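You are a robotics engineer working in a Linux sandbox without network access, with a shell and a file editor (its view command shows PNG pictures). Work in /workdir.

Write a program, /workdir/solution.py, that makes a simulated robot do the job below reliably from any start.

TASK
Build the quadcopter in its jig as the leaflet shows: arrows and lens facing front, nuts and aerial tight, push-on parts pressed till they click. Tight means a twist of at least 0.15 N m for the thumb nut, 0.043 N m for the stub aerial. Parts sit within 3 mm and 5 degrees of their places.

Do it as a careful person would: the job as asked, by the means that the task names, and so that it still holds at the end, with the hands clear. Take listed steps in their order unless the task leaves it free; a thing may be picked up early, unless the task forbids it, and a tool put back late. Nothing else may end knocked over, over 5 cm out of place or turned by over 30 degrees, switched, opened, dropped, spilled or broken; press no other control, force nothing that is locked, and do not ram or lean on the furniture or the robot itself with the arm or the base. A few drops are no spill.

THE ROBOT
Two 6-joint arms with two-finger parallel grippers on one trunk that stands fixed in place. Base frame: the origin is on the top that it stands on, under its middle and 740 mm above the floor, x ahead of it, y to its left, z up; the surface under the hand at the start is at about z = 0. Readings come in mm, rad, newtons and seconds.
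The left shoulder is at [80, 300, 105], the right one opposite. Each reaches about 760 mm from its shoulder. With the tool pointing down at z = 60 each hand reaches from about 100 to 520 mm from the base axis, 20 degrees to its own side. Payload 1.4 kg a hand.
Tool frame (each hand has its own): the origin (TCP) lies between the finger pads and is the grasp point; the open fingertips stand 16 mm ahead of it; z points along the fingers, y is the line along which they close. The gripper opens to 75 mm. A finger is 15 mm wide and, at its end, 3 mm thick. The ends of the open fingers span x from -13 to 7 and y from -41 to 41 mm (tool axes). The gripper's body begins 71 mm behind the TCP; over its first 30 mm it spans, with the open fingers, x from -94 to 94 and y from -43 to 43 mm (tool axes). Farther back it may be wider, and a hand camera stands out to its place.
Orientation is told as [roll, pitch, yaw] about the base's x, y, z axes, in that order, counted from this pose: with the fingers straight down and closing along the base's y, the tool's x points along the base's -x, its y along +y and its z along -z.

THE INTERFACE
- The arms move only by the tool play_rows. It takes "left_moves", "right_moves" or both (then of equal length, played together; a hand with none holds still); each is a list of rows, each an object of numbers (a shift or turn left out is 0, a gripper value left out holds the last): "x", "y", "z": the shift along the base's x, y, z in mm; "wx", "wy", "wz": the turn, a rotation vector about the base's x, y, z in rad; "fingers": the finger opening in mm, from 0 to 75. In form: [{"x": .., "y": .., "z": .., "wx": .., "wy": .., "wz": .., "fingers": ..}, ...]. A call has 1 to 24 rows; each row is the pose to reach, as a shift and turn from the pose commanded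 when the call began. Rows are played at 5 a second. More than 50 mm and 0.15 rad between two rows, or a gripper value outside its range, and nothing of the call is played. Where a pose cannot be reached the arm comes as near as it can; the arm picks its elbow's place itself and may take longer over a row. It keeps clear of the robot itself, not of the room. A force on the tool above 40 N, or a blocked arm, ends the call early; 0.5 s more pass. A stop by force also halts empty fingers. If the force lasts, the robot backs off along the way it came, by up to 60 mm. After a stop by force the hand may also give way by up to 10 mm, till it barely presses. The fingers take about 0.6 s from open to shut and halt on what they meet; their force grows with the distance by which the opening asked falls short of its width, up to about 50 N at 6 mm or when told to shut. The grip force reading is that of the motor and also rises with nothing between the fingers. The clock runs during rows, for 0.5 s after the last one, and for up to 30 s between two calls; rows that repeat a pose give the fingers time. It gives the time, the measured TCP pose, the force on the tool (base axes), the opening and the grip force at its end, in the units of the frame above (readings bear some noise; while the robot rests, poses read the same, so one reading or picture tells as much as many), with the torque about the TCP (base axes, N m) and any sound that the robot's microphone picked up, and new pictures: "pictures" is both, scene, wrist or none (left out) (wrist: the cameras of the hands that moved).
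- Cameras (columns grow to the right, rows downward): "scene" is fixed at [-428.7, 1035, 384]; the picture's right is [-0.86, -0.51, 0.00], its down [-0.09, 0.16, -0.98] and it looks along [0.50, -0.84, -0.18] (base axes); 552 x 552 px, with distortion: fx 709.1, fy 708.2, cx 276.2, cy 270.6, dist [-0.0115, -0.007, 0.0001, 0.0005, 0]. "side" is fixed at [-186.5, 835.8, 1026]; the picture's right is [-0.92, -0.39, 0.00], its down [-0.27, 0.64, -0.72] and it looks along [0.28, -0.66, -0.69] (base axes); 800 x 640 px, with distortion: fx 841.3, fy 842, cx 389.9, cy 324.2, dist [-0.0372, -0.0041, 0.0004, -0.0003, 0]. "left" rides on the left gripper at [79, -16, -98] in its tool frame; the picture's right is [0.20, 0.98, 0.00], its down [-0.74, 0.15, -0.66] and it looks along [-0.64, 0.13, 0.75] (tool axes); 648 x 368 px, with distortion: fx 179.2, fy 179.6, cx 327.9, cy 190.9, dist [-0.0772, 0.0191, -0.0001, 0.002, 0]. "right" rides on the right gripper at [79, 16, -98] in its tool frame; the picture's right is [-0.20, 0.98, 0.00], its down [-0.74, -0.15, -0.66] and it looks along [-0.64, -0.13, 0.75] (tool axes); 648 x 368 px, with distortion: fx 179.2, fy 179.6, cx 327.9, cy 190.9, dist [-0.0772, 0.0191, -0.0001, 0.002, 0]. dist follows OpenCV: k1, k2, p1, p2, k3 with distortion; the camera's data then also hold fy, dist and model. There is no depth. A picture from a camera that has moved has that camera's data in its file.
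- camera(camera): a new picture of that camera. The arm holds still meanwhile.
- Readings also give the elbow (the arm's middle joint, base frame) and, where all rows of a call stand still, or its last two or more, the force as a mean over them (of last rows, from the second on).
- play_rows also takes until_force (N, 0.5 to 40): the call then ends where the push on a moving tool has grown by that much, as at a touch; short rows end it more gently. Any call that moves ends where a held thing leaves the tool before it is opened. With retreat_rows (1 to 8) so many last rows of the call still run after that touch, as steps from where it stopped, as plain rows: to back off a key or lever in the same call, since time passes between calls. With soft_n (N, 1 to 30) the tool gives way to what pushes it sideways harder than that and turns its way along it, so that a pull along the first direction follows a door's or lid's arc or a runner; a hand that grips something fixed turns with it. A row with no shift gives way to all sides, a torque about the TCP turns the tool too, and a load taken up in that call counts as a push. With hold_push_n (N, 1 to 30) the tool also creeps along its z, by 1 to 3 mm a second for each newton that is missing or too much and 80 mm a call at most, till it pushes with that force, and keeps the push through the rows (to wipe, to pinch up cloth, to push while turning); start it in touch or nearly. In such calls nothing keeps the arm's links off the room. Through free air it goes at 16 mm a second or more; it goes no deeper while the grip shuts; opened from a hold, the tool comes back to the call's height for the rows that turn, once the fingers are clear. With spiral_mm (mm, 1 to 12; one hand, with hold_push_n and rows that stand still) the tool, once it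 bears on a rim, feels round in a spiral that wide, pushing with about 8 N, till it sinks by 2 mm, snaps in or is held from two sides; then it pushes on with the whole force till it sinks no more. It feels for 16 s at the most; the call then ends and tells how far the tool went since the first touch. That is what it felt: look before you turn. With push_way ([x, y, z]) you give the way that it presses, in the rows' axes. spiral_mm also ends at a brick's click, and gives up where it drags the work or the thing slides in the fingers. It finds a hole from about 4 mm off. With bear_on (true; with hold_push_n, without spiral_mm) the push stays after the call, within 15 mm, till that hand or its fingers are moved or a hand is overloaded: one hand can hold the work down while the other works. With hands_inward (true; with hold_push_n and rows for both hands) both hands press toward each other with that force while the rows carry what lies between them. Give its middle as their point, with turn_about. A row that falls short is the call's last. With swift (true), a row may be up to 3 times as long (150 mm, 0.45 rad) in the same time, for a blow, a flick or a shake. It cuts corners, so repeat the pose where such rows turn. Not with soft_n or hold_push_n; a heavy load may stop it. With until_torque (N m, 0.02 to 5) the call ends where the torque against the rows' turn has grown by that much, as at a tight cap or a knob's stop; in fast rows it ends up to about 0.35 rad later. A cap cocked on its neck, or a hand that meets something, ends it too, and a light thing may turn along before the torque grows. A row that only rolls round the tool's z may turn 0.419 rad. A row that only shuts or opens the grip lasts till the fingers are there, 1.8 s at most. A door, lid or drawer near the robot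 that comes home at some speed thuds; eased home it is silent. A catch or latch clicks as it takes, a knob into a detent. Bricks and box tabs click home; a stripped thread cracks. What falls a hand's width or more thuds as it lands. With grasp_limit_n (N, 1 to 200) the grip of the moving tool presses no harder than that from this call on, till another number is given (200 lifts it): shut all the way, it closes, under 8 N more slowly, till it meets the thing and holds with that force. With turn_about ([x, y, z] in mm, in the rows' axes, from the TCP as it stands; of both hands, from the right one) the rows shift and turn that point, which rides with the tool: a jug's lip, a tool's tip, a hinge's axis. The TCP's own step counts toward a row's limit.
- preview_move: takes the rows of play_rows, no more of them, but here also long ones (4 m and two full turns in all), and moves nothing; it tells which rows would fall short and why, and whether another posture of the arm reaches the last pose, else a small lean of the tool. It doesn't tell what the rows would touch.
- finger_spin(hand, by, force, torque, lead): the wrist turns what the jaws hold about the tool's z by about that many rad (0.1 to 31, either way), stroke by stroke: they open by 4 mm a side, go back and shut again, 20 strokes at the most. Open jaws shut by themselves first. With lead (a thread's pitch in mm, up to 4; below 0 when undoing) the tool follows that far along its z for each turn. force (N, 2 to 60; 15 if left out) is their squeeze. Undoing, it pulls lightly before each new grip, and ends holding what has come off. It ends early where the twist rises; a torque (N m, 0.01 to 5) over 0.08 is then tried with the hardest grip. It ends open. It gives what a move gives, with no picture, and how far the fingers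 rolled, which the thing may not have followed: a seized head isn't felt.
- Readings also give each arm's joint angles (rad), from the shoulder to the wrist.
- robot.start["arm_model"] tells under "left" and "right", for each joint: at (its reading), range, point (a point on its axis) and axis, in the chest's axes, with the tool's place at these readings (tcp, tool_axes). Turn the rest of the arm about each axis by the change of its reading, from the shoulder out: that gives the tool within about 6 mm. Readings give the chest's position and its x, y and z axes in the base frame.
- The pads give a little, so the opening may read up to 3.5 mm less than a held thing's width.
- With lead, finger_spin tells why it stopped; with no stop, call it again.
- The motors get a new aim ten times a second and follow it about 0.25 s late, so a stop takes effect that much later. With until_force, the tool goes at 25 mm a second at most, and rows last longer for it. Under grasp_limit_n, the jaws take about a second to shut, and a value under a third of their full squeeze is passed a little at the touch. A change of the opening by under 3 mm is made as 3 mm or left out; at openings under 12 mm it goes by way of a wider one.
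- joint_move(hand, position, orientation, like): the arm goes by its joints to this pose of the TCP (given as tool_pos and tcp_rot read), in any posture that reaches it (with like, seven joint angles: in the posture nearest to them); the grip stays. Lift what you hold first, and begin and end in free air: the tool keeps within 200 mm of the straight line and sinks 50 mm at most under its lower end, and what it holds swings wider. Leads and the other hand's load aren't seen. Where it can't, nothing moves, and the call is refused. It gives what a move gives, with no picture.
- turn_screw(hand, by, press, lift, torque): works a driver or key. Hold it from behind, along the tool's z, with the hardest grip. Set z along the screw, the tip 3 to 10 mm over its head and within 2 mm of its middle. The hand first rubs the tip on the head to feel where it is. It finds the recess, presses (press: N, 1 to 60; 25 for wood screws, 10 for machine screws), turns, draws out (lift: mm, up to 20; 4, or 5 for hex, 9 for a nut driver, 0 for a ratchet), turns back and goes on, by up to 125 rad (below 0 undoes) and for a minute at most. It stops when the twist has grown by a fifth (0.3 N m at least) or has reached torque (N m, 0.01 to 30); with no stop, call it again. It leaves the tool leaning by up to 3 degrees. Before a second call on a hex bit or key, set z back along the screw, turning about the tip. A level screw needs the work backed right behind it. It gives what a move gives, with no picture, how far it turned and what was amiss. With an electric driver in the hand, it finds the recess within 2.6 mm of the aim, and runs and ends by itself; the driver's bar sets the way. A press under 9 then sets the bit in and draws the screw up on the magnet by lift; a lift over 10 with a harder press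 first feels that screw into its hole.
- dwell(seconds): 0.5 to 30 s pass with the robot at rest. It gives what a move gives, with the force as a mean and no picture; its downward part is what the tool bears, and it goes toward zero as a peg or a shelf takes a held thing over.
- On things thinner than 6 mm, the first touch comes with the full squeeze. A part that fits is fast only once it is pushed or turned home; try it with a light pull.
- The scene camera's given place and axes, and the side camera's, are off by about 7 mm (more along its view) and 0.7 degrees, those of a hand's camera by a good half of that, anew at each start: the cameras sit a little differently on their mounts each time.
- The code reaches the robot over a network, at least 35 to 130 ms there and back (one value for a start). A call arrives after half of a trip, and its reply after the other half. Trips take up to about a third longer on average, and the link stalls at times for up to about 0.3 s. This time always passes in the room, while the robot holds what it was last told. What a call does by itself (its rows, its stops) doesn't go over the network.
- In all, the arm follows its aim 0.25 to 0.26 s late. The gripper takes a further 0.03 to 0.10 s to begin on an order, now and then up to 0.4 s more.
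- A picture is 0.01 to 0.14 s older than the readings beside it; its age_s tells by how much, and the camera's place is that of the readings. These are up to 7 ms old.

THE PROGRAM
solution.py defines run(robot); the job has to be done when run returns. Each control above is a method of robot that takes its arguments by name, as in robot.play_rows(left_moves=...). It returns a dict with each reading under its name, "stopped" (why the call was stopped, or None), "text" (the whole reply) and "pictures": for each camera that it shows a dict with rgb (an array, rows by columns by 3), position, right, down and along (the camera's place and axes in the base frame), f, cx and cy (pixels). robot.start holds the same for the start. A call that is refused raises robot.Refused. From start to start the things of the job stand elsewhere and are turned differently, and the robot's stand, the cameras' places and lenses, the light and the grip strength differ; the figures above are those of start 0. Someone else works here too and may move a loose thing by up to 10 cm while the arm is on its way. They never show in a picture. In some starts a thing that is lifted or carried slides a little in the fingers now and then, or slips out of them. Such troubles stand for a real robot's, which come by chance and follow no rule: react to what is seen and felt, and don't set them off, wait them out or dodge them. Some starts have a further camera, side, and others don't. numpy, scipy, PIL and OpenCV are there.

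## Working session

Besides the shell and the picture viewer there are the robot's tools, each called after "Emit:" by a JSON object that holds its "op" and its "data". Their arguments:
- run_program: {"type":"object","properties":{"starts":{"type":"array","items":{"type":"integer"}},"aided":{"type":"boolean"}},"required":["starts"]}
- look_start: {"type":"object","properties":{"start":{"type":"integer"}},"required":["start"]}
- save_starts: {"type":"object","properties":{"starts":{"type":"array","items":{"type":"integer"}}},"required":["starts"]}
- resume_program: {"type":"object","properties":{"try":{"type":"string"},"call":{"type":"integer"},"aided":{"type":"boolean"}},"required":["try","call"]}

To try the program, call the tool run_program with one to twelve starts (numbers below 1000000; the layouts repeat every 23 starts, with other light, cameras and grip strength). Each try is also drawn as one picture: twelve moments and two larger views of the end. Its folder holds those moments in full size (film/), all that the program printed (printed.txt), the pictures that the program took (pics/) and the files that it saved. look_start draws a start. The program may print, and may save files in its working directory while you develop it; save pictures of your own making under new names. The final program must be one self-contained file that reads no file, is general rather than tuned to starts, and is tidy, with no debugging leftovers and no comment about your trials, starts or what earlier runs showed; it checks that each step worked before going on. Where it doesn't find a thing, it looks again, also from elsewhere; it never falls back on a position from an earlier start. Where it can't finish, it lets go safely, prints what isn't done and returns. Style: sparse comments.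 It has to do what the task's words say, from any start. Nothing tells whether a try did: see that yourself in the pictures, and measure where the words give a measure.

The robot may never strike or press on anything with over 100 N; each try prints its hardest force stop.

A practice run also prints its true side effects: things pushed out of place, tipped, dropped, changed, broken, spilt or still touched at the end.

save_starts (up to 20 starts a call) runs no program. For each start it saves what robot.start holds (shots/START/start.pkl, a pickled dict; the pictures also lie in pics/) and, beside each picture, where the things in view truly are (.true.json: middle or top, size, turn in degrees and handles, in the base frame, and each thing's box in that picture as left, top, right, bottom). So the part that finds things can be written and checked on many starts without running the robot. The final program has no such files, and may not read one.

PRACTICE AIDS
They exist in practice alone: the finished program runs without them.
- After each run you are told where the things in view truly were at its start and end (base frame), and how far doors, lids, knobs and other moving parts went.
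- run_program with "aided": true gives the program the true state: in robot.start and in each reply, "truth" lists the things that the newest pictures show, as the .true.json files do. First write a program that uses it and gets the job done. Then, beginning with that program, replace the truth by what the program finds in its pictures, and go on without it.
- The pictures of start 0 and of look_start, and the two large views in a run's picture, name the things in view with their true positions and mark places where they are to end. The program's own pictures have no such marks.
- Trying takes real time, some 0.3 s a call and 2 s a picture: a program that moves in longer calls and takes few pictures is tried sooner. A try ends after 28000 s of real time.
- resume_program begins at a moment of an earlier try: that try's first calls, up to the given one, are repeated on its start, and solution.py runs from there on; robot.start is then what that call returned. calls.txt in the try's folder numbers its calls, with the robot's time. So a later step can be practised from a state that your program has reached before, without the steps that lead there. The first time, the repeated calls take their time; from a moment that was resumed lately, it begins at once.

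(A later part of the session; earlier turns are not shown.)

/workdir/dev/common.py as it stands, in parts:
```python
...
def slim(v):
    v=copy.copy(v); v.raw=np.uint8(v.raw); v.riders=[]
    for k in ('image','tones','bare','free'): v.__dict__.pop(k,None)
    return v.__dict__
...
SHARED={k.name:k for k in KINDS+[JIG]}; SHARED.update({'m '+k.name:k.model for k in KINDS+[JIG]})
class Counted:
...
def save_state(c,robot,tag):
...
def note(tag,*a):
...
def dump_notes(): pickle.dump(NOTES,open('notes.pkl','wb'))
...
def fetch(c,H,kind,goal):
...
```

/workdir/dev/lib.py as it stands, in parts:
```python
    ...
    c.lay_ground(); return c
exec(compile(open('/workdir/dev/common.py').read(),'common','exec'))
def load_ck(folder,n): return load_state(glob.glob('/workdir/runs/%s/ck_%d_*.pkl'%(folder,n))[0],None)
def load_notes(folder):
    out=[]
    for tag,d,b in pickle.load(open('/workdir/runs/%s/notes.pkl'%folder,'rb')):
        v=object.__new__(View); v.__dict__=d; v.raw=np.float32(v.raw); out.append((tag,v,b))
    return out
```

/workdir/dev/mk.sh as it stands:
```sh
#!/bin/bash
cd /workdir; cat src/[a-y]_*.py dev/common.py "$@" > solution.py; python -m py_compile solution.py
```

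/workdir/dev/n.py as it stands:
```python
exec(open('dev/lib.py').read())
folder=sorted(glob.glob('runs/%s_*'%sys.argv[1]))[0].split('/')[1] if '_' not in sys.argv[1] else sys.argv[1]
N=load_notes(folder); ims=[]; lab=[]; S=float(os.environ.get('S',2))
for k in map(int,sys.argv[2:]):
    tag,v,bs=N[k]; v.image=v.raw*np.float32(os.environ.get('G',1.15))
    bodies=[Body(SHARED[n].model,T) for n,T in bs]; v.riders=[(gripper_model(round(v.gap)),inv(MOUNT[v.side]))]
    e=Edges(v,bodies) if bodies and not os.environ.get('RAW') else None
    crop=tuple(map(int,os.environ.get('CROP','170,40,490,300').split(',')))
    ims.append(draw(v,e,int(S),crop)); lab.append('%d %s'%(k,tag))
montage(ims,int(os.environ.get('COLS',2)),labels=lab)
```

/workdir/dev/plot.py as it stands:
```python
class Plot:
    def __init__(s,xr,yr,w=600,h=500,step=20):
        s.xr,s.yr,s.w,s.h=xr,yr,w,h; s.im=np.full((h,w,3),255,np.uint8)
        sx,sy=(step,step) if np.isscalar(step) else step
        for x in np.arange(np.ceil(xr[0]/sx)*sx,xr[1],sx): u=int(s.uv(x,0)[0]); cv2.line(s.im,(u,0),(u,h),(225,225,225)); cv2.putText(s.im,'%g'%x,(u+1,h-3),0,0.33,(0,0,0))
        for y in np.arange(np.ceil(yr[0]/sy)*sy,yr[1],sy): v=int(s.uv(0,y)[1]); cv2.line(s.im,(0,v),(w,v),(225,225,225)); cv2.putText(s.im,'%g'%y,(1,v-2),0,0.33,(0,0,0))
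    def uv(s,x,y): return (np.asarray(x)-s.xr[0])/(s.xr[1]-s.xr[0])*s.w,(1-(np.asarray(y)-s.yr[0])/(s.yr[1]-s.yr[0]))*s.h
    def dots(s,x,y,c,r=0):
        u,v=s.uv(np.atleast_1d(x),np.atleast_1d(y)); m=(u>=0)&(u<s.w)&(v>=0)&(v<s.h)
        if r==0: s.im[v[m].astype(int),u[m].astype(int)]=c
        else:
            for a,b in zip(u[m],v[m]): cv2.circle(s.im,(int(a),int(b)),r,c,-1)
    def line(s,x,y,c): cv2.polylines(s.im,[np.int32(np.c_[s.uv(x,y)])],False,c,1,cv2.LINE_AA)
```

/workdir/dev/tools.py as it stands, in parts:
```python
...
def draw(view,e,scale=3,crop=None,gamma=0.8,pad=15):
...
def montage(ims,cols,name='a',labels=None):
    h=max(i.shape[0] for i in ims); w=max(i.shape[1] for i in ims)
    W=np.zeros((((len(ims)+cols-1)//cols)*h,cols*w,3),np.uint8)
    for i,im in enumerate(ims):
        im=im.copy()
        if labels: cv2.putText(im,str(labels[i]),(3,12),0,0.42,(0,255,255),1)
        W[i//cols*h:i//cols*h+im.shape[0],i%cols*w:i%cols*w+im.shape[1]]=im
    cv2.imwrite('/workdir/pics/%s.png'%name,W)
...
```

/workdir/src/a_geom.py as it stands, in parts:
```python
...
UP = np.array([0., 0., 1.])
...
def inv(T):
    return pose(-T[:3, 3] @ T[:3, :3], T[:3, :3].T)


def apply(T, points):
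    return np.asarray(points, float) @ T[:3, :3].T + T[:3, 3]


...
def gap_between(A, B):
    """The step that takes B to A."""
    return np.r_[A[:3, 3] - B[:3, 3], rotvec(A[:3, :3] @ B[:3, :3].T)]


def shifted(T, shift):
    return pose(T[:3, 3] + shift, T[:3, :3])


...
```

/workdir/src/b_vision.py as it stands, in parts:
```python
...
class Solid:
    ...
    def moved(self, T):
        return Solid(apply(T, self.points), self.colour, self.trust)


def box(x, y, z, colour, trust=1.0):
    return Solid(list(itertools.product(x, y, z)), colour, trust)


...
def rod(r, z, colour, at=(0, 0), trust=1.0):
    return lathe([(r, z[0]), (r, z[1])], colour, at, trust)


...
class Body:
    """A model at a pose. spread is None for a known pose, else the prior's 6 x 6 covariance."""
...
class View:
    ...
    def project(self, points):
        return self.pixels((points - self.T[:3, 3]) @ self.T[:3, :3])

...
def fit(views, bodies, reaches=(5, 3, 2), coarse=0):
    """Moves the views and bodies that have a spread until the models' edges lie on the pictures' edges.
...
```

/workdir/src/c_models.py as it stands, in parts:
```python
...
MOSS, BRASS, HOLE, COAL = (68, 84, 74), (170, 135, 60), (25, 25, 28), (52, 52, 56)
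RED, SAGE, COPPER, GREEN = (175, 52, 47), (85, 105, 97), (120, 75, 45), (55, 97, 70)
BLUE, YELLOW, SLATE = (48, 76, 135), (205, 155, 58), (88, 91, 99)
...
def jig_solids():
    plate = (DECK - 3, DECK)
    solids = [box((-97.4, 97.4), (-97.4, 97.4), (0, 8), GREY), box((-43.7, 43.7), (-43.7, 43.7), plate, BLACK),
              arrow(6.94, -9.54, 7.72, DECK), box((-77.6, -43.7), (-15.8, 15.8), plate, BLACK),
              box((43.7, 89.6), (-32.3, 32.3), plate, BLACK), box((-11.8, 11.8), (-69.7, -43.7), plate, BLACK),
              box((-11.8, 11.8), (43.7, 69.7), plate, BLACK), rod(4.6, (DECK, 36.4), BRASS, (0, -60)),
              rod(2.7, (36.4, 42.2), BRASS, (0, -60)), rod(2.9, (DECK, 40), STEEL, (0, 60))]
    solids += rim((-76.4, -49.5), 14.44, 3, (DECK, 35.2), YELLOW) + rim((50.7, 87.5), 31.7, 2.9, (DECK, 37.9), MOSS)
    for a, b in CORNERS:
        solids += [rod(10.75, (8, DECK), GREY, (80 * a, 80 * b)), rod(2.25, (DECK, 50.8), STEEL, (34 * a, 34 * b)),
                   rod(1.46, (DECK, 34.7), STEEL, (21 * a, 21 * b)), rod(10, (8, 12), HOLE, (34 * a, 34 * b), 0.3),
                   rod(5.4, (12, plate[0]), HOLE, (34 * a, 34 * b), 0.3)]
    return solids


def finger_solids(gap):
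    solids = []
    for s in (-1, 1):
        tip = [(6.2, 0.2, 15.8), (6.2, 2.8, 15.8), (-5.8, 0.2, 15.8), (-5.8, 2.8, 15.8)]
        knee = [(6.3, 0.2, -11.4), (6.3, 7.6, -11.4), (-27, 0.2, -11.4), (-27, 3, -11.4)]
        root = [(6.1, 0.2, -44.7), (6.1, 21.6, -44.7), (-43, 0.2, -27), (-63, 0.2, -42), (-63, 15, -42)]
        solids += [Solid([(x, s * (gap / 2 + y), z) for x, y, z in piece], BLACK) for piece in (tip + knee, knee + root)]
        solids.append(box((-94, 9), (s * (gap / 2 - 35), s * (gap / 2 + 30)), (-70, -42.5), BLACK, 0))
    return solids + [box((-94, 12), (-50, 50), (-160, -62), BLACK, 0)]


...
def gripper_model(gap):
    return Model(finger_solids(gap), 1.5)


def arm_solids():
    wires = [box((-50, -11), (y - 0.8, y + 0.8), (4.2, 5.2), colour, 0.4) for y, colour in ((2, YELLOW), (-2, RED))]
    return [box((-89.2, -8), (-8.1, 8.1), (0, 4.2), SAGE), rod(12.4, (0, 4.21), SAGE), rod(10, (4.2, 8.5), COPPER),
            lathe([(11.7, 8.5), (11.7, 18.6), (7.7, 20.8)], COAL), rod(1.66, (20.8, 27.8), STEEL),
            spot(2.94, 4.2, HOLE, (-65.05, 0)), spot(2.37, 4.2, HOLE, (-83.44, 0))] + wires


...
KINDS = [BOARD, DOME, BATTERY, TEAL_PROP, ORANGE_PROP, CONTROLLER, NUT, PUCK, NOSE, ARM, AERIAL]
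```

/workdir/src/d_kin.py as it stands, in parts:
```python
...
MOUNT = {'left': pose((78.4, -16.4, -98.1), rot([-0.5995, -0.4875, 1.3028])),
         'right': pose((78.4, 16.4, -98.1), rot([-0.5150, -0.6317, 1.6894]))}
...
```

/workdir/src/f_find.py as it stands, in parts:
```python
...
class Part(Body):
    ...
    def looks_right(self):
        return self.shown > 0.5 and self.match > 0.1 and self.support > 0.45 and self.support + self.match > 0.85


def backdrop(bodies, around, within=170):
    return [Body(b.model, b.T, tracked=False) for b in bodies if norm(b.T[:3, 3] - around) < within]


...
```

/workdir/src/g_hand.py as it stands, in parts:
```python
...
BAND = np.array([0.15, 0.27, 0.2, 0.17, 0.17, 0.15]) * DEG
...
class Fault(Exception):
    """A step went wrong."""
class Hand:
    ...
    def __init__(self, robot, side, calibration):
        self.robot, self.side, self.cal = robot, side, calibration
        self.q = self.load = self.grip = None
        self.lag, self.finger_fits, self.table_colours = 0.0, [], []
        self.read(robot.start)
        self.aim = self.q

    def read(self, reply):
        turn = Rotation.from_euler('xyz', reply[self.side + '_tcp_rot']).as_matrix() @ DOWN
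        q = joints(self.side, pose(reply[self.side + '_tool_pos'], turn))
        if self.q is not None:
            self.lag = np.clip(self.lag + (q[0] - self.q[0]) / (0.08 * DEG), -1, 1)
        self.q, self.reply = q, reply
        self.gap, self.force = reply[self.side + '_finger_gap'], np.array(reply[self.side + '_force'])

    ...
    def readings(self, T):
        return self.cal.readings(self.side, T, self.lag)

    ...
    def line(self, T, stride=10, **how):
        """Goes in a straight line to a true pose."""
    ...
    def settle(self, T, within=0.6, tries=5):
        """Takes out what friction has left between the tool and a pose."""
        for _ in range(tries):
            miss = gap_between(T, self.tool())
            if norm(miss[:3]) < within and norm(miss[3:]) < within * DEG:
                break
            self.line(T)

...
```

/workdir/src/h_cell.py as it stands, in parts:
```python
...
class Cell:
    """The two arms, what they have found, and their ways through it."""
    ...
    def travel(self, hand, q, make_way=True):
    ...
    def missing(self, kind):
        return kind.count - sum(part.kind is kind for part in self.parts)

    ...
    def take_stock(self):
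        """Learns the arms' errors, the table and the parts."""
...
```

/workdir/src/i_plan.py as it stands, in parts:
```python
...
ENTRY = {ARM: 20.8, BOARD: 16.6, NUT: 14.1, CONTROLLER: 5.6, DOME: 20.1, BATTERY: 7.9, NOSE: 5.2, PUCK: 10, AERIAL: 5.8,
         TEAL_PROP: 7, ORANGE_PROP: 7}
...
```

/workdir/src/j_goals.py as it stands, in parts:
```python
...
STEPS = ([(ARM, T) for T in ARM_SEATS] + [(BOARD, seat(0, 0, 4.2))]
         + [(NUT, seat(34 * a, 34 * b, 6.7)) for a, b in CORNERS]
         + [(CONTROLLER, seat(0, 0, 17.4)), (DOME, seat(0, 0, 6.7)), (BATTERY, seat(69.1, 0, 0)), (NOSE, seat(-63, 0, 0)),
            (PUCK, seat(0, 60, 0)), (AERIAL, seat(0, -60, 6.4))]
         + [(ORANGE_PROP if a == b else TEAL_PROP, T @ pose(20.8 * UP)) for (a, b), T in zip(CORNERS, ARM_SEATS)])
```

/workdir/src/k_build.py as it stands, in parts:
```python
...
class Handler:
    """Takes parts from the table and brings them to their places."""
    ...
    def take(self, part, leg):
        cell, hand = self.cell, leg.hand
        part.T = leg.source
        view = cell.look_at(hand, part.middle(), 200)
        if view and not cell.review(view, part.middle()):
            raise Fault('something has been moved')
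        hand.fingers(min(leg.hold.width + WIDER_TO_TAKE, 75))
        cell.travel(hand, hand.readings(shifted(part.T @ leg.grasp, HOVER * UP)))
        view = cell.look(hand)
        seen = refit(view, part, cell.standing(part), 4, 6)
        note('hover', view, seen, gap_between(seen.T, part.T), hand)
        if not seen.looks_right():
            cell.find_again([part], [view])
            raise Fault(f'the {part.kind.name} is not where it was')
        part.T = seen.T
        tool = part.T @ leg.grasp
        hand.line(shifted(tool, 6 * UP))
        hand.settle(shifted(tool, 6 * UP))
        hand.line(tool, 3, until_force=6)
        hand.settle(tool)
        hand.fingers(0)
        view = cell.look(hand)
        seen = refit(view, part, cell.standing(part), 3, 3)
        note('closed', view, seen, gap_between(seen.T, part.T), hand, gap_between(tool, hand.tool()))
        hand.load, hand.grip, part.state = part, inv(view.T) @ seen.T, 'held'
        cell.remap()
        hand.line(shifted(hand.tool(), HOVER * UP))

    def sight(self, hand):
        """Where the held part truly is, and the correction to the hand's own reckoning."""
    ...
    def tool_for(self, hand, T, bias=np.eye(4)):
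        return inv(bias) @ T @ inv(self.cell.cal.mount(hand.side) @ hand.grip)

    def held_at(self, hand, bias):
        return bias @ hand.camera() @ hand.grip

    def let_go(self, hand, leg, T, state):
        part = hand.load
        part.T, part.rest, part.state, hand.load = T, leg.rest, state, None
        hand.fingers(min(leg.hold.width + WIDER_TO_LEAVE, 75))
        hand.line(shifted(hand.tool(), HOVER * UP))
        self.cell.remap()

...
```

```bash
cd /workdir && head -32 runs/016_start0/printed.txt | cut -c1-170; ls runs/016_start0
```

```text
== motor arm [382.23 227.86] left False tilt 0/0
hover #0 sup 0.58 ext 492 match 0.31 shown 1.00 [ 1.8 -0.9  0.  -0.  -0.   0.3] gap 36.9 F [ 0.5 -0.2  0. ]
closed #1 sup 0.45 ext 402 match 0.19 shown 0.89 [ 0.4  0.3  0.   0.   0.  -0.5] gap 22.4 F [ 0.5 -0.1  0.3] [-0.5  0.3 -0.2 -0.1 -0.  -0. ]
down [-0.5  0.6 -0.1 -0.1  0.3 -0.2] gap 22.4 F [-0.1  0.6  0. ] stopped in row 4 (left hand): the force on the tool changed by as much as was asked; the commanded pose n
left #2 sup 0.67 ext 497 match 0.28 shown 1.00 [-1.1  0.1  0.  -0.   0.  -0.2]
== motor arm [263.67  52.75] right True tilt 9/9
hover #3 sup 0.10 ext 548 match -0.04 shown 1.00 [-3.4 -1.6 -0.   0.  -0.  -0.1] gap 30.2 F [ 0.3 -0.2  0.1]
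FAULT the motor arm is not where it was
== motor arm [240.11  31.72] right True tilt 9/9
hover #4 sup 0.66 ext 511 match 0.23 shown 1.00 [ 1.2  2.1  0.   0.  -0.  -0. ] gap 30.2 F [ 0.2  1.3 -0.1]
closed #5 sup 0.55 ext 281 match 0.04 shown 0.67 [ 0.4  0.1  0.   0.  -0.  -0.3] gap 15.1 F [ 0.2 -0.3  1.6] [ 0.2  0.1 -0.7 -0.1 -0.3 -0. ]
jig #6 sup 0.70 ext 2690 [-0.1  0.4  0.2 -0.1 -0.1  0.1] [0.24 0.24 0.14 0.09 0.09 0.04]
held #7 sup 0.53 ext 246 match 0.12 shown 0.67 [-0.   0.1  0.1  0.  -0.   0. ] [0.65 0.57 0.78 0.6  0.58 0.27]
jig #8 sup 0.70 ext 2770 [ 0.2 -0.1  0.  -0.1 -0.   0. ] [0.21 0.21 0.12 0.08 0.09 0.04]
held #9 sup 0.54 ext 245 match 0.13 shown 0.67 [-0.1  0.1  0.1 -0.  -0.  -0. ] [0.66 0.57 0.78 0.59 0.58 0.28]
off [ 0.4 -0.4 23.  -0.  -0.  -0.2] gap 15.1 F [-1.3 -0.6 -1.4]
z 19 [-0.2 -0.2 19.4  0.2  0.1  0. ] gap 15.1 F [-0.1 -0.3 -0.2] None
z 12 [-0.5 -0.4 11.4 -0.1 -0.   0.1] gap 15.1 F [-1.2  0.  -0.6] None
z 6 [-0.5  0.   5.2 -0.   0.1 -0.1] gap 15.1 F [1.6 1.3 0.5] None
z 2 [-0.3  0.   2.  -0.   0.1 -0.1] gap 15.1 F [-0.5  0.7  1.2] None
z -2 [-0.3  0.1 -0.1 -0.   0.   0.1] gap 15.1 F [0.3 1.4 3. ] None
time_s: 283.6
left_tool_pos: [259.6, 299.7, 181.5]
left_tcp_rot: [-0.002, -0.187, 0.004]
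left_force: [0.0, -1.0, 0.7]
left_torque: [-0.03, -0.02, -0.01]
left_finger_gap: 31.2
left_finger_force: 0.0
left_joint angles: [0.0, -0.251, 0.0, 1.801, 1.405, 1.571, 0.003]
left_elbow: [13.9, 299.9, 361.1]
right_tool_pos: [411.9, -51.6, 47.5]
right_tcp_rot: [0.044, -0.157, 0.747]
calls.txt
ck_145_above.pkl
ck_191_above.pkl
film
film.png
notes.pkl
pics
printed.txt
solution.py
```

```bash
cd /workdir && python - <<'E'
s=open('src/c_models.py').read()
s=s.replace("""rod(5.4, (12, plate[0]), HOLE, (34 * a, 34 * b), 0.3)]
    return solids""","""rod(5.4, (12, plate[0]), HOLE, (34 * a, 34 * b), 0.3)]
    return [s.moved(np.diag([0.996, 0.996, 1, 1])) for s in solids]""")
open('src/c_models.py','w').write(s)
E
cat >> src/k_build.py <<'E'

    def line_up(self, hand, goal, height):
        """Brings the held part to just that high over its goal."""
        self.cell.travel(hand, hand.readings(self.tool_for(hand, shifted(goal, (height + 6) * UP))))
        bias = self.sight(hand)
        tool = self.tool_for(hand, shifted(goal, height * UP), bias)
        hand.line(tool)
        hand.settle(tool)
        bias = self.sight(hand)
        hand.settle(self.tool_for(hand, shifted(goal, height * UP), bias), 0.35, 8)
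        return bias

    def lower(self, hand, goal, bias, force=5):
        """Lowers the held part till it bears on something, and tells how far off its goal it is."""
        hand.line(self.tool_for(hand, shifted(goal, -4 * UP), bias), 2, until_force=force)
        off = gap_between(self.held_at(hand, bias), goal)
        note('lowered', off, hand, bool(hand.reply['stopped']))
        return off
E
cat >> dev/common.py <<'E'
def drop_on(c,H,kind,T):
    goal=c.jig.T@T; leg,p=fetch(c,H,kind,goal); h=leg.hand
    for k in range(4):
        bias=H.line_up(h,goal,ENTRY[kind]+2)
        if H.lower(h,goal,bias)[2]<1.8: break
        h.line(H.tool_for(h,shifted(goal,(ENTRY[kind]+8)*UP),bias))
    bias=H.sight(h); note('seated',gap_between(H.held_at(h,bias),goal))
    H.let_go(h,leg,H.held_at(h,bias),'fitted')
def said(h):
    t=h.reply['text'].split('\n'); return ' | '.join(l for l in t if not l.startswith(('left_','right_','chest','time_s','left joints','right joints')))
def brief(*tags):
    import re
    sys.stdout.flush()
E
cat > dev/e6.py <<'E'
def run(robot):
    robot=Counted(robot); c=Cell(robot); H=Handler(c)
    try:
        c.take_stock(); save_state(c,robot,'stock'); print('missing',[k.name for k in KINDS if c.missing(k)])
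        for kind,T in STEPS[:5]:
            drop_on(c,H,kind,T)
        save_state(c,robot,'board')
    except Exception: traceback.print_exc(file=sys.stdout)
    dump_notes(); print('.'*1500)
E
dev/mk.sh dev/e6.py
```

```text
(no output)
```

Emit:
{"op": "run_program", "data": {"starts": [0,1,2]}}

```text
start 0: the program ran to its end; ended at 633 s after 301 calls; force stops 0; side effects: none; picture: runs/017_start0/film.png
truly, at the start (base frame, mm): motor arm middle [304.0, 113.0, 14.0], turned -177.0 degrees; motor arm middle [166.0, 13.0, 14.0], turned -161.0 degrees; motor arm middle [453.0, 48.0, 14.0], turned 169.0 degrees; motor arm middle [396.0, 188.0, 14.0], turned 98.0 degrees; power board middle [108.0, -134.0, 10.0], turned -150.0 degrees; small battery middle [489.0, 198.0, 13.0], turned 88.0 degrees; thumb nut middle [342.0, 157.0, 10.0], turned -91.0 degrees; thumb nut middle [250.0, 210.0, 10.0], turned -90.0 degrees; thumb nut middle [295.0, 269.0, 10.0], turned -129.0 degrees; thumb nut middle [238.0, 267.0, 10.0], turned -121.0 degrees; flight controller middle [548.0, -389.0, 5.0], turned 136.0 degrees; dome cover middle [246.0, -215.0, 20.0], turned -71.0 degrees; nose camera middle [160.0, 114.0, 12.0], turned 71.0 degrees; stub aerial middle [364.0, 319.0, 7.0], turned -75.0 degrees; positioning puck middle [421.0, -238.0, 12.0], turned -117.0 degrees; teal propeller middle [472.0, -350.0, 9.0], turned -137.0 degrees
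truly, at the end (base frame, mm): motor arm middle [331.0, -133.0, 44.0], turned -135.0 degrees; motor arm middle [438.0, -134.0, 44.0], turned -45.0 degrees; motor arm middle [453.0, 48.0, 14.0], turned 169.0 degrees; motor arm middle [438.0, -27.0, 44.0], turned 46.0 degrees; power board middle [108.0, -134.0, 10.0], turned -150.0 degrees; small battery middle [489.0, 198.0, 13.0], turned 88.0 degrees; thumb nut middle [342.0, 157.0, 10.0], turned -91.0 degrees; thumb nut middle [250.0, 210.0, 10.0], turned -90.0 degrees; thumb nut middle [295.0, 269.0, 10.0], turned -129.0 degrees; thumb nut middle [238.0, 267.0, 10.0], turned -121.0 degrees; flight controller middle [548.0, -389.0, 5.0], turned 136.0 degrees; dome cover middle [246.0, -215.0, 20.0], turned -71.0 degrees; nose camera middle [160.0, 114.0, 12.0], turned 71.0 degrees; stub aerial middle [364.0, 319.0, 7.0], turned -75.0 degrees; positioning puck middle [421.0, -238.0, 12.0], turned -117.0 degrees; teal propeller middle [472.0, -350.0, 9.0], turned -137.0 degrees
 0.5 -0.2  0.  -0.  -0.   0. ] gap 37.2 F [-0.1 -0.9 -0.1]
FAULT the motor arm is not where it was
== motor arm [408.16  56.03] left False tilt 0/0
hover #34 sup 0.54 ext 496 match 0.22 shown 1.00 [ 0.5 -0.1  0.  -0.  -0.  -0. ] gap 37.2 F [-0.4 -0.6  1.2]
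FAULT the motor arm is not where it was
== motor arm [407.82  56.22] left False tilt 0/0
hover #35 sup 0.52 ext 483 match 0.24 shown 1.00 [ 0.3 -0.3  0.  -0.  -0.  -0.3] gap 37.2 F [-0.3  0.3  0.2]
FAULT the motor arm is not where it was
== motor arm [408.38  56.05] left False tilt 0/0
hover #36 sup 0.53 ext 489 match 0.26 shown 1.00 [ 0.6  0.3 -0.  -0.  -0.   0.2] gap 37.2 F [-0.4  1.1 -0.2]
FAULT the motor arm is not where it was
Traceback (most recent call last):
  File "solution.py", line 1738, in run
    drop_on(c,H,kind,T)
    ~~~~~~~^^^^^^^^^^^^
  File "solution.py", line 1721, in drop_on
    goal=c.jig.T@T; leg,p=fetch(c,H,kind,goal); h=leg.hand
                    ^^^^^
TypeError: cannot unpack non-iterable NoneType object
............................................................................................................................................................................................................................................................................................................................................................................................................................................................................................................................................................................................................................................................................................................................................................................................................................................................................................................................................................................................................................................................................................................................................................................................................................................................................................................................................................................................................................................................................................................................................................

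start 1: the program ran to its end; ended at 353 s after 204 calls; force stops 0; side effects: quad arm0 is still touched; picture: runs/017_start1/film.png
truly, at the start (base frame, mm): motor arm middle [236.0, -12.0, 14.0], turned -106.0 degrees; motor arm middle [333.0, 321.0, 14.0], turned 145.0 degrees; motor arm middle [382.0, 220.0, 14.0], turned -14.0 degrees; motor arm middle [208.0, 124.0, 14.0], turned 154.0 degrees; power board middle [333.0, -106.0, 10.0], turned -91.0 degrees; small battery middle [116.0, 391.0, 13.0], turned -82.0 degrees; thumb nut middle [235.0, 354.0, 10.0], turned -125.0 degrees; thumb nut middle [181.0, 483.0, 10.0], turned -85.0 degrees; thumb nut middle [457.0, 442.0, 10.0], turned -105.0 degrees; thumb nut middle [337.0, 451.0, 10.0], turned -168.0 degrees; flight controller middle [232.0, -259.0, 5.0], turned 54.0 degrees; dome cover middle [620.0, -245.0, 20.0], turned -177.0 degrees; nose camera middle [610.0, 368.0, 12.0], turned 178.0 degrees; stub aerial middle [428.0, 509.0, 21.0], turned -118.0 degrees; positioning puck middle [302.0, -226.0, 12.0], turned -26.0 degrees; teal propeller middle [141.0, -91.0, 9.0], turned 129.0 degrees
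truly, at the end (base frame, mm): motor arm middle [358.0, 151.0, 96.0], turned 135.0 degrees; motor arm middle [331.0, 18.0, 44.0], turned -135.0 degrees; motor arm middle [438.0, 18.0, 44.0], turned -44.0 degrees; motor arm middle [438.0, 123.0, 44.0], turned 45.0 degrees; power board middle [333.0, -106.0, 10.0], turned -91.0 degrees; small battery middle [116.0, 391.0, 13.0], turned -82.0 degrees; thumb nut middle [235.0, 354.0, 10.0], turned -125.0 degrees; thumb nut middle [181.0, 483.0, 10.0], turned -85.0 degrees; thumb nut middle [457.0, 442.0, 10.0], turned -105.0 degrees; thumb nut middle [337.0, 451.0, 10.0], turned -168.0 degrees; flight controller middle [232.0, -259.0, 5.0], turned 54.0 degrees; dome cover middle [620.0, -245.0, 20.0], turned -177.0 degrees; nose camera middle [610.0, 368.0, 12.0], turned 178.0 degrees; stub aerial middle [428.0, 509.0, 21.0], turned -118.0 degrees; positioning puck middle [302.0, -226.0, 12.0], turned -26.0 degrees; teal propeller middle [141.0, -91.0, 9.0], turned 129.0 degrees
 2.  -0.   0.2 -0.1]
== motor arm [207.12 -48.29] right True tilt 9/9
hover #24 sup 0.69 ext 720 match 0.40 shown 1.00 [-0.1 -0.8  0.   0.  -0.   0.4] gap 29.8 F [0.8 0.9 1. ]
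closed #25 sup 0.66 ext 745 match 0.39 shown 0.98 [-0.3  0.7  0.   0.  -0.   0.3] gap 15.1 F [0.3 1.4 1.4] [ 0.5 -0.4  0.3 -0.2 -0.  -0.1]
Traceback (most recent call last):
  File "solution.py", line 1738, in run
    drop_on(c,H,kind,T)
    ~~~~~~~^^^^^^^^^^^^
  File "solution.py", line 1723, in drop_on
    bias=H.line_up(h,goal,ENTRY[kind]+2)
  File "solution.py", line 1640, in line_up
    self.cell.travel(hand, hand.readings(self.tool_for(hand, shifted(goal, (height + 6) * UP))))
    ~~~~~~~~~~~~~~~~^^^^^^^^^^^^^^^^^^^^^^^^^^^^^^^^^^^^^^^^^^^^^^^^^^^^^^^^^^^^^^^^^^^^^^^^^^^^
  File "solution.py", line 1185, in travel
    hand.sweep(step)
    ~~~~~~~~~~^^^^^^
  File "solution.py", line 1045, in sweep
    raise Fault(f'the {self.side} arm was held up on its way')
sol.Fault: the right arm was held up on its way
............................................................................................................................................................................................................................................................................................................................................................................................................................................................................................................................................................................................................................................................................................................................................................................................................................................................................................................................................................................................................................................................................................................................................................................................................................................................................................................................................................................................................................................................................................................................................................

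start 2: the program ran to its end; ended at 631 s after 230 calls; force stops 0; side effects: none; picture: runs/017_start2/film.png
truly, at the start (base frame, mm): motor arm middle [234.0, 320.0, 14.0], turned 80.0 degrees; motor arm middle [386.0, 210.0, 14.0], turned -167.0 degrees; motor arm middle [460.0, 300.0, 14.0], turned -62.0 degrees; motor arm middle [340.0, 332.0, 14.0], turned -82.0 degrees; power board middle [226.0, -120.0, 10.0], turned 44.0 degrees; small battery middle [166.0, 398.0, 13.0], turned 51.0 degrees; thumb nut middle [257.0, 421.0, 10.0], turned -65.0 degrees; thumb nut middle [262.0, 485.0, 10.0], turned -63.0 degrees; thumb nut middle [388.0, 401.0, 10.0], turned -86.0 degrees; thumb nut middle [335.0, 497.0, 10.0], turned -96.0 degrees; flight controller middle [201.0, 18.0, 5.0], turned 48.0 degrees; dome cover middle [280.0, -362.0, 20.0], turned -136.0 degrees; nose camera middle [479.0, 400.0, 12.0], turned 145.0 degrees; stub aerial middle [433.0, 460.0, 21.0], turned -92.0 degrees; positioning puck middle [343.0, -112.0, 12.0], turned -175.0 degrees; teal propeller middle [210.0, 108.0, 9.0], turned 105.0 degrees
truly, at the end (base frame, mm): motor arm middle [234.0, 320.0, 14.0], turned 80.0 degrees; motor arm middle [386.0, 210.0, 14.0], turned -167.0 degrees; motor arm middle [439.0, 18.0, 44.0], turned -45.0 degrees; motor arm middle [437.0, 123.0, 44.0], turned 45.0 degrees; power board middle [226.0, -120.0, 10.0], turned 44.0 degrees; small battery middle [166.0, 398.0, 13.0], turned 51.0 degrees; thumb nut middle [257.0, 421.0, 10.0], turned -65.0 degrees; thumb nut middle [262.0, 485.0, 10.0], turned -63.0 degrees; thumb nut middle [388.0, 401.0, 10.0], turned -86.0 degrees; thumb nut middle [335.0, 497.0,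 10.0], turned -96.0 degrees; flight controller middle [201.0, 18.0, 5.0], turned 48.0 degrees; dome cover middle [280.0, -362.0, 20.0], turned -136.0 degrees; nose camera middle [479.0, 400.0, 12.0], turned 145.0 degrees; stub aerial middle [433.0, 460.0, 21.0], turned -92.0 degrees; positioning puck middle [343.0, -112.0, 12.0], turned -175.0 degrees; teal propeller middle [210.0, 108.0, 9.0], turned 105.0 degrees
1 [ 1.4  0.   0.  -0.  -0.   0.3] gap 30.0 F [-0.1 -0.4  1.1]
FAULT the motor arm is not where it was
== motor arm [241.35 359.32] left True tilt 0/0
hover #19 sup 0.45 ext 515 match 0.27 shown 0.92 [ 1.4 -0.2  0.  -0.   0.   0. ] gap 30.0 F [ 1.4 -0.9  0.1]
FAULT the motor arm is not where it was
== motor arm [241.27 359.35] left True tilt 0/0
hover #20 sup 0.46 ext 515 match 0.26 shown 0.91 [ 1.6 -0.1  0.  -0.  -0.   0.2] gap 30.0 F [ 0.3 -0.4  0.2]
FAULT the motor arm is not where it was
== motor arm [241.15 359.15] left True tilt 0/0
hover #21 sup 0.44 ext 506 match 0.25 shown 0.91 [ 1.6 -0.1  0.  -0.  -0.   0.2] gap 30.0 F [ 0.4  0.  -0.7]
FAULT the motor arm is not where it was
Traceback (most recent call last):
  File "solution.py", line 1738, in run
    drop_on(c,H,kind,T)
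    ~~~~~~~^^^^^^^^^^^^
  File "solution.py", line 1721, in drop_on
    goal=c.jig.T@T; leg,p=fetch(c,H,kind,goal); h=leg.hand
                    ^^^^^
TypeError: cannot unpack non-iterable NoneType object
............................................................................................................................................................................................................................................................................................................................................................................................................................................................................................................................................................................................................................................................................................................................................................................................................................................................................................................................................................................................................................................................................................................................................................................................................................................................................................................................................................................................................................................................................................................................................................
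```

```bash
cd /workdir && for s in 0 1 2; do echo "--- $s"; grep -E '^(closed|lowered|seated|down)' runs/017_start$s/printed.txt | cut -c1-150; done; tail -3 runs/017_start1/calls.txt; G=1.3 S=3 CROP=220,60,440,260 COLS=3 python dev/n.py 017_start2 19 1 3
```

```text
--- 0
closed #1 sup 0.46 ext 401 match 0.20 shown 0.89 [-1.1 -1.   0.  -0.   0.   0.3] gap 22.4 F [-1.1 -0.1  0. ] [ 1.1  0.2 -0.3 -0.  -0.2  0.3]
down [-0.4  0.3  0.1  0.2  0.1 -0.1] gap 22.4 F [ 0.2 -0.5 -0.1] stopped in row 6 (left hand): the force on the tool changed by as much as was asked; 
closed #4 sup 0.55 ext 282 match 0.02 shown 0.66 [-0.1 -0.   0.   0.  -0.  -0.1] gap 15.1 F [-1.5 -1.1  0.3] [ 0.2 -0.  -0.3 -0.2 -0.1  0. ]
lowered [-0.1  0.3 -0.3  0.   0.1  0. ] gap 15.1 F [ 0.5 -0.4  2.4] False
seated [-0.3  0.3  0.   0.2  0.2  0. ]
closed #12 sup 0.66 ext 807 match 0.36 shown 0.98 [ 0.6 -0.2  0.   0.  -0.   0.3] gap 15.1 F [-0.5 -1.1  0.9] [-0.3  0.4 -0.6  0.1 -0.4 -0.3]
lowered [-0.3 -0.3 -0.8  0.2 -0.2 -0. ] gap 15.1 F [0.4 0.5 2.3] False
seated [-0.5 -0.5 -0.1  0.4 -0.2  0. ]
closed #20 sup 0.57 ext 861 match 0.35 shown 0.99 [-0.2  0.1  0.   0.   0.   0.1] gap 15.1 F [-0.6 -0.7  0.4] [-0.5 -0.1 -1.   0.1  0.1  0.1]
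lowered [-1.1 -2.3 22.1 -0.3  0.2 -0.1] gap 15.1 F [0.6 0.3 1.5] True
lowered [-0.2  0.6  0.3  0.3 -0.2 -0.3] gap 15.1 F [0.5 0.  1.4] True
seated [-0.2  0.7  0.9  0.2 -0.1 -0.3]
--- 1
closed #1 sup 0.69 ext 814 match 0.34 shown 0.98 [-0.2 -0.   0.  -0.  -0.  -0.2] gap 15.1 F [ 0.5 -0.2  0.4] [0.07 0.26 0.26 0.   0.   0.01]
lowered [ 0.4 -0.6  0.6 -0.2 -0.2 -0.2] gap 15.1 F [ 0.4 -1.5  2.9] False
seated [ 0.4 -0.3  1.1 -0.2 -0.4 -0.3]
closed #9 sup 0.58 ext 257 match 0.19 shown 0.62 [ 0.2 -0.3  0.  -0.  -0.  -0.2] gap 15.0 F [ 0.2 -0.1 -0.5] [-0.4  0.2 -0.4 -0.   0.1  0.2]
lowered [ 0.  -0.5  0.2  0.   0.   0. ] gap 15.0 F [ 1.1 -0.4  0.5] True
seated [ 0.4 -0.2 -0.1 -0.   0.   0.1]
closed #17 sup 0.66 ext 805 match 0.34 shown 0.98 [-0.1 -0.1  0.  -0.  -0.   0.2] gap 15.1 F [-0.1  0.2 -0.6] [ 0.2 -0.2 -0.  -0.1  0.1  0.1]
lowered [-0.9  0.1  1.6  0.   0.2 -0. ] gap 15.1 F [-0.1  0.5 -0.8] True
seated [-0.5  0.9  2.  -0.   0.2 -0.1]
closed #25 sup 0.66 ext 745 match 0.39 shown 0.98 [-0.3  0.7  0.   0.  -0.   0.3] gap 15.1 F [0.3 1.4 1.4] [ 0.5 -0.4  0.3 -0.2 -0.  -0.1]
--- 2
closed #1 sup 0.66 ext 853 match 0.39 shown 0.99 [-0.1  0.5  0.   0.  -0.   0. ] gap 15.1 F [-0.3 -1.3  1.1] [ 0.4 -0.2 -0.   0.1 -0.2 -0. ]
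lowered [-1.   0.3  1.8 -0.1 -0.2 -0.1] gap 15.1 F [ 0.2 -0.3  0. ] True
seated [-1.1 -0.5  2.4 -0.3 -0.3 -0.2]
closed #9 sup 0.61 ext 283 match 0.19 shown 0.64 [ 0.5 -0.4  0.   0.   0.  -0.4] gap 15.0 F [-1.2 -0.2  0.1] [-1.   0.1 -0.7  0.1 -0.3  0.1]
lowered [ 1.1 -0.4  0.3 -0.1 -0.2 -0.1] gap 15.0 F [ 0.2 -0.7  0. ] True
seated [ 1.  -0.3  0.4 -0.2 -0.4 -0.2]
202 347.8 s play_rows
203 351.9 s play_rows
204 353.3 s play_rows
```

View /workdir/pics/a.png

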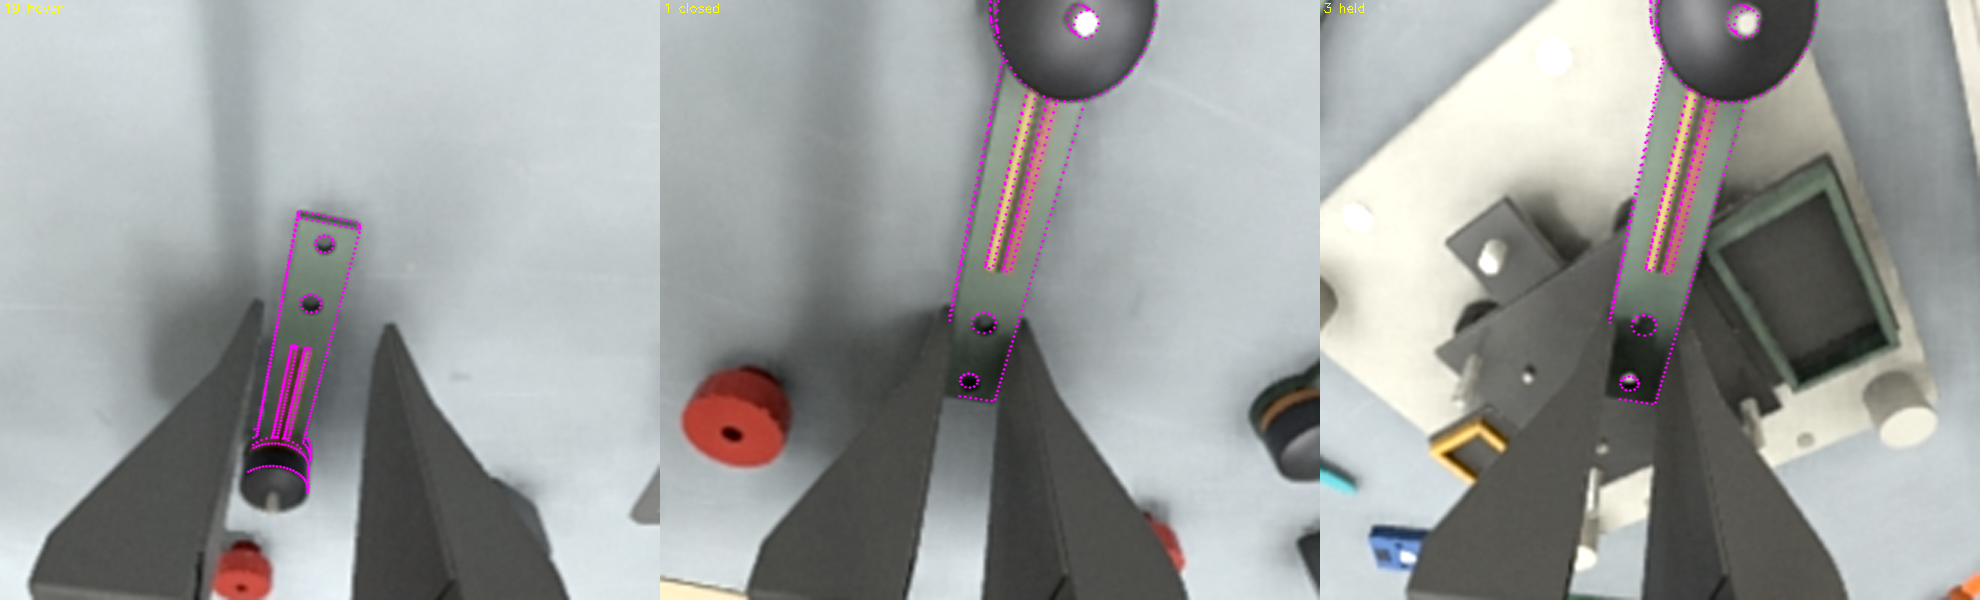

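```bash
cd /workdir && cat > dev/n.py <<'E'
exec(open('dev/lib.py').read())
ims=[]; lab=[]; S=int(os.environ.get('S',2)); cache={}
def get(a):
    f,k=a.split(':')
    if f not in cache: cache[f]=load_notes(os.path.basename(sorted(glob.glob('runs/%s*'%f))[0]))
    return cache[f][int(k)]
for a in sys.argv[1:]:
    tag,v,bs=get(a); v.spread=None
    bodies=[Body(SHARED[n].model,T) for n,T in bs]; v.riders=[(gripper_model(round(v.gap)),inv(MOUNT[v.side]))]
    e=fit([v],bodies,(1.5,))[0] if bodies else None
    crop=tuple(map(int,os.environ['CROP'].split(','))) if 'CROP' in os.environ else None
    if crop is None:
        uv=v.project(apply(bodies[0].T,bodies[0].model.corners)); m=(uv.min(0)+uv.max(0))/2; r=int(os.environ.get('R',70)); m=np.clip(m,r,v.size-r).astype(int); crop=(m[0]-r,m[1]-r,m[0]+r,m[1]+r)
    if os.environ.get('BOTH') or os.environ.get('RAW'): ims.append(draw(v,None,S,crop)); lab.append(a+' '+tag)
    if not os.environ.get('RAW'): ims.append(draw(v,e,S,crop)); lab.append('%s %s %.2f'%(a,tag,bodies[0].support if bodies else 0))
montage(ims,int(os.environ.get('COLS',3)),labels=lab)
E
python - <<'E'
s=open('/workdir/dev/common.py').read()
s=s.replace("v=copy.copy(v); v.raw=np.uint8(v.raw); v.riders=[]","v=copy.copy(v); v.raw=np.uint8(np.clip(v.image,0,255)+0.5 if v.image.max()<255 else np.clip(v.image,0,255)); v.riders=[]")
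s+='''
def quiet(): sys.stdout=open('log.txt','w',1)
'''
open('/workdir/dev/common.py','w').write(s)
s=open('/workdir/dev/lib.py').read()
s=s.replace("v.raw=np.float32(v.raw); out.append","v.image=v.raw=np.float32(v.raw); out.append")
open('/workdir/dev/lib.py','w').write(s)
E
S=4 R=65 BOTH=1 COLS=4 python dev/n.py 017_start2:19 017_start0:34 017_start0:1 017_start0:12
```

```text
(no output)
```

View /workdir/pics/a.png

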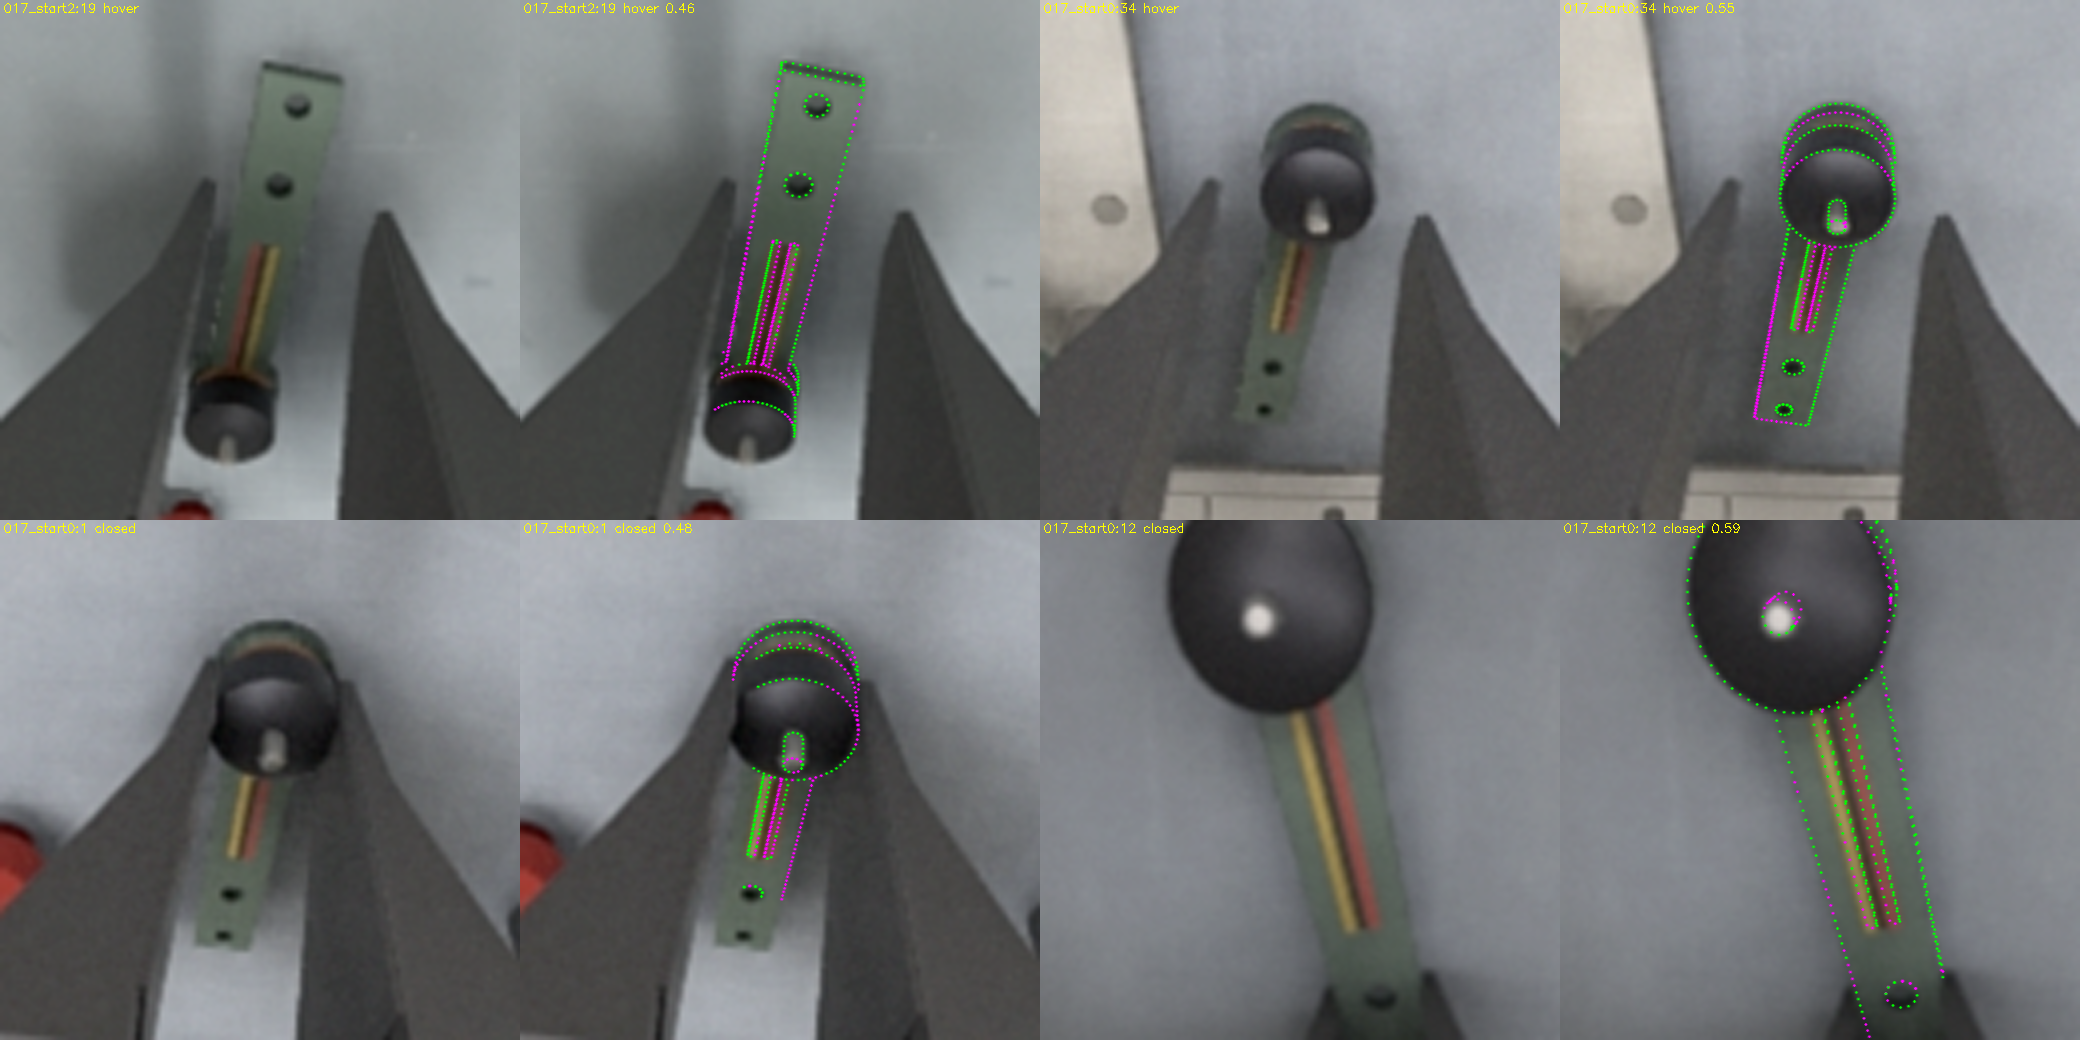

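```bash
cd /workdir && python - <<'E'
s=open('src/c_models.py').read()
s=s.replace("(s * (gap / 2 - 35), s * (gap / 2 + 30)), (-70, -42.5)","(s * (gap / 2 + 0.2), s * (gap / 2 + 30)), (-70, -42.5)")
s=s.replace("""    wires = [box((-50, -11), (y - 0.8, y + 0.8), (4.2, 5.2), colour, 0.4) for y, colour in ((2, YELLOW), (-2, RED))]""",
"""    wires = [box((-50, -11), (y - 0.9, y + 0.9), (4.2, 5), colour, 0.2)
             for y, colour in ((1.9, (160, 135, 65)), (0, COAL), (-1.9, (140, 68, 58)))]""")
open('src/c_models.py','w').write(s)
s=open('src/f_find.py').read()
s=s.replace('''

def backdrop(''','''
    def seems_there(self):
        """A milder test, for a part that is expected and lies in the gripper's shadow."""
        return self.match > 0 and self.support > 0.36 and self.support + self.match > 0.55


def backdrop(''')
open('src/f_find.py','w').write(s)
s=open('src/k_build.py').read()
s=s.replace("if not seen.looks_right():\n            cell.find_again","if not seen.seems_there():\n            cell.find_again")
s=s.replace('''        off = gap_between(self.held_at(hand, bias), goal)
        note('lowered\'''','''        if hand.reply['stopped'] and gap_between(self.held_at(hand, bias), goal)[2] < 4:
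            hand.line(self.tool_for(hand, shifted(goal, -3 * UP), bias), 2)
        off = gap_between(self.held_at(hand, bias), goal)
        note('lowered\'''')
s=s.replace('''0.35, 8)
        return bias''','''0.35, 8)
        note('lined up', gap_between(self.held_at(hand, bias), goal), (hand.aim - hand.q) / BAND)
        return bias''')
open('src/k_build.py','w').write(s)
s=open('src/g_hand.py').read()
s=s.replace('''            self.aim = self.q
            raise Fault(f'the {self.side} arm was held''','''            note('held up', said(self), self.q, q)
            self.aim = self.q
            raise Fault(f'the {self.side} arm was held''')
open('src/g_hand.py','w').write(s)
s=open('dev/e6.py').read()
s=s.replace("robot=Counted(robot);","quiet(); robot=Counted(robot);").replace("; print('.'*1500)","")
open('dev/e6.py','w').write(s)
E
dev/mk.sh dev/e6.py
```

```text
(no output)
```

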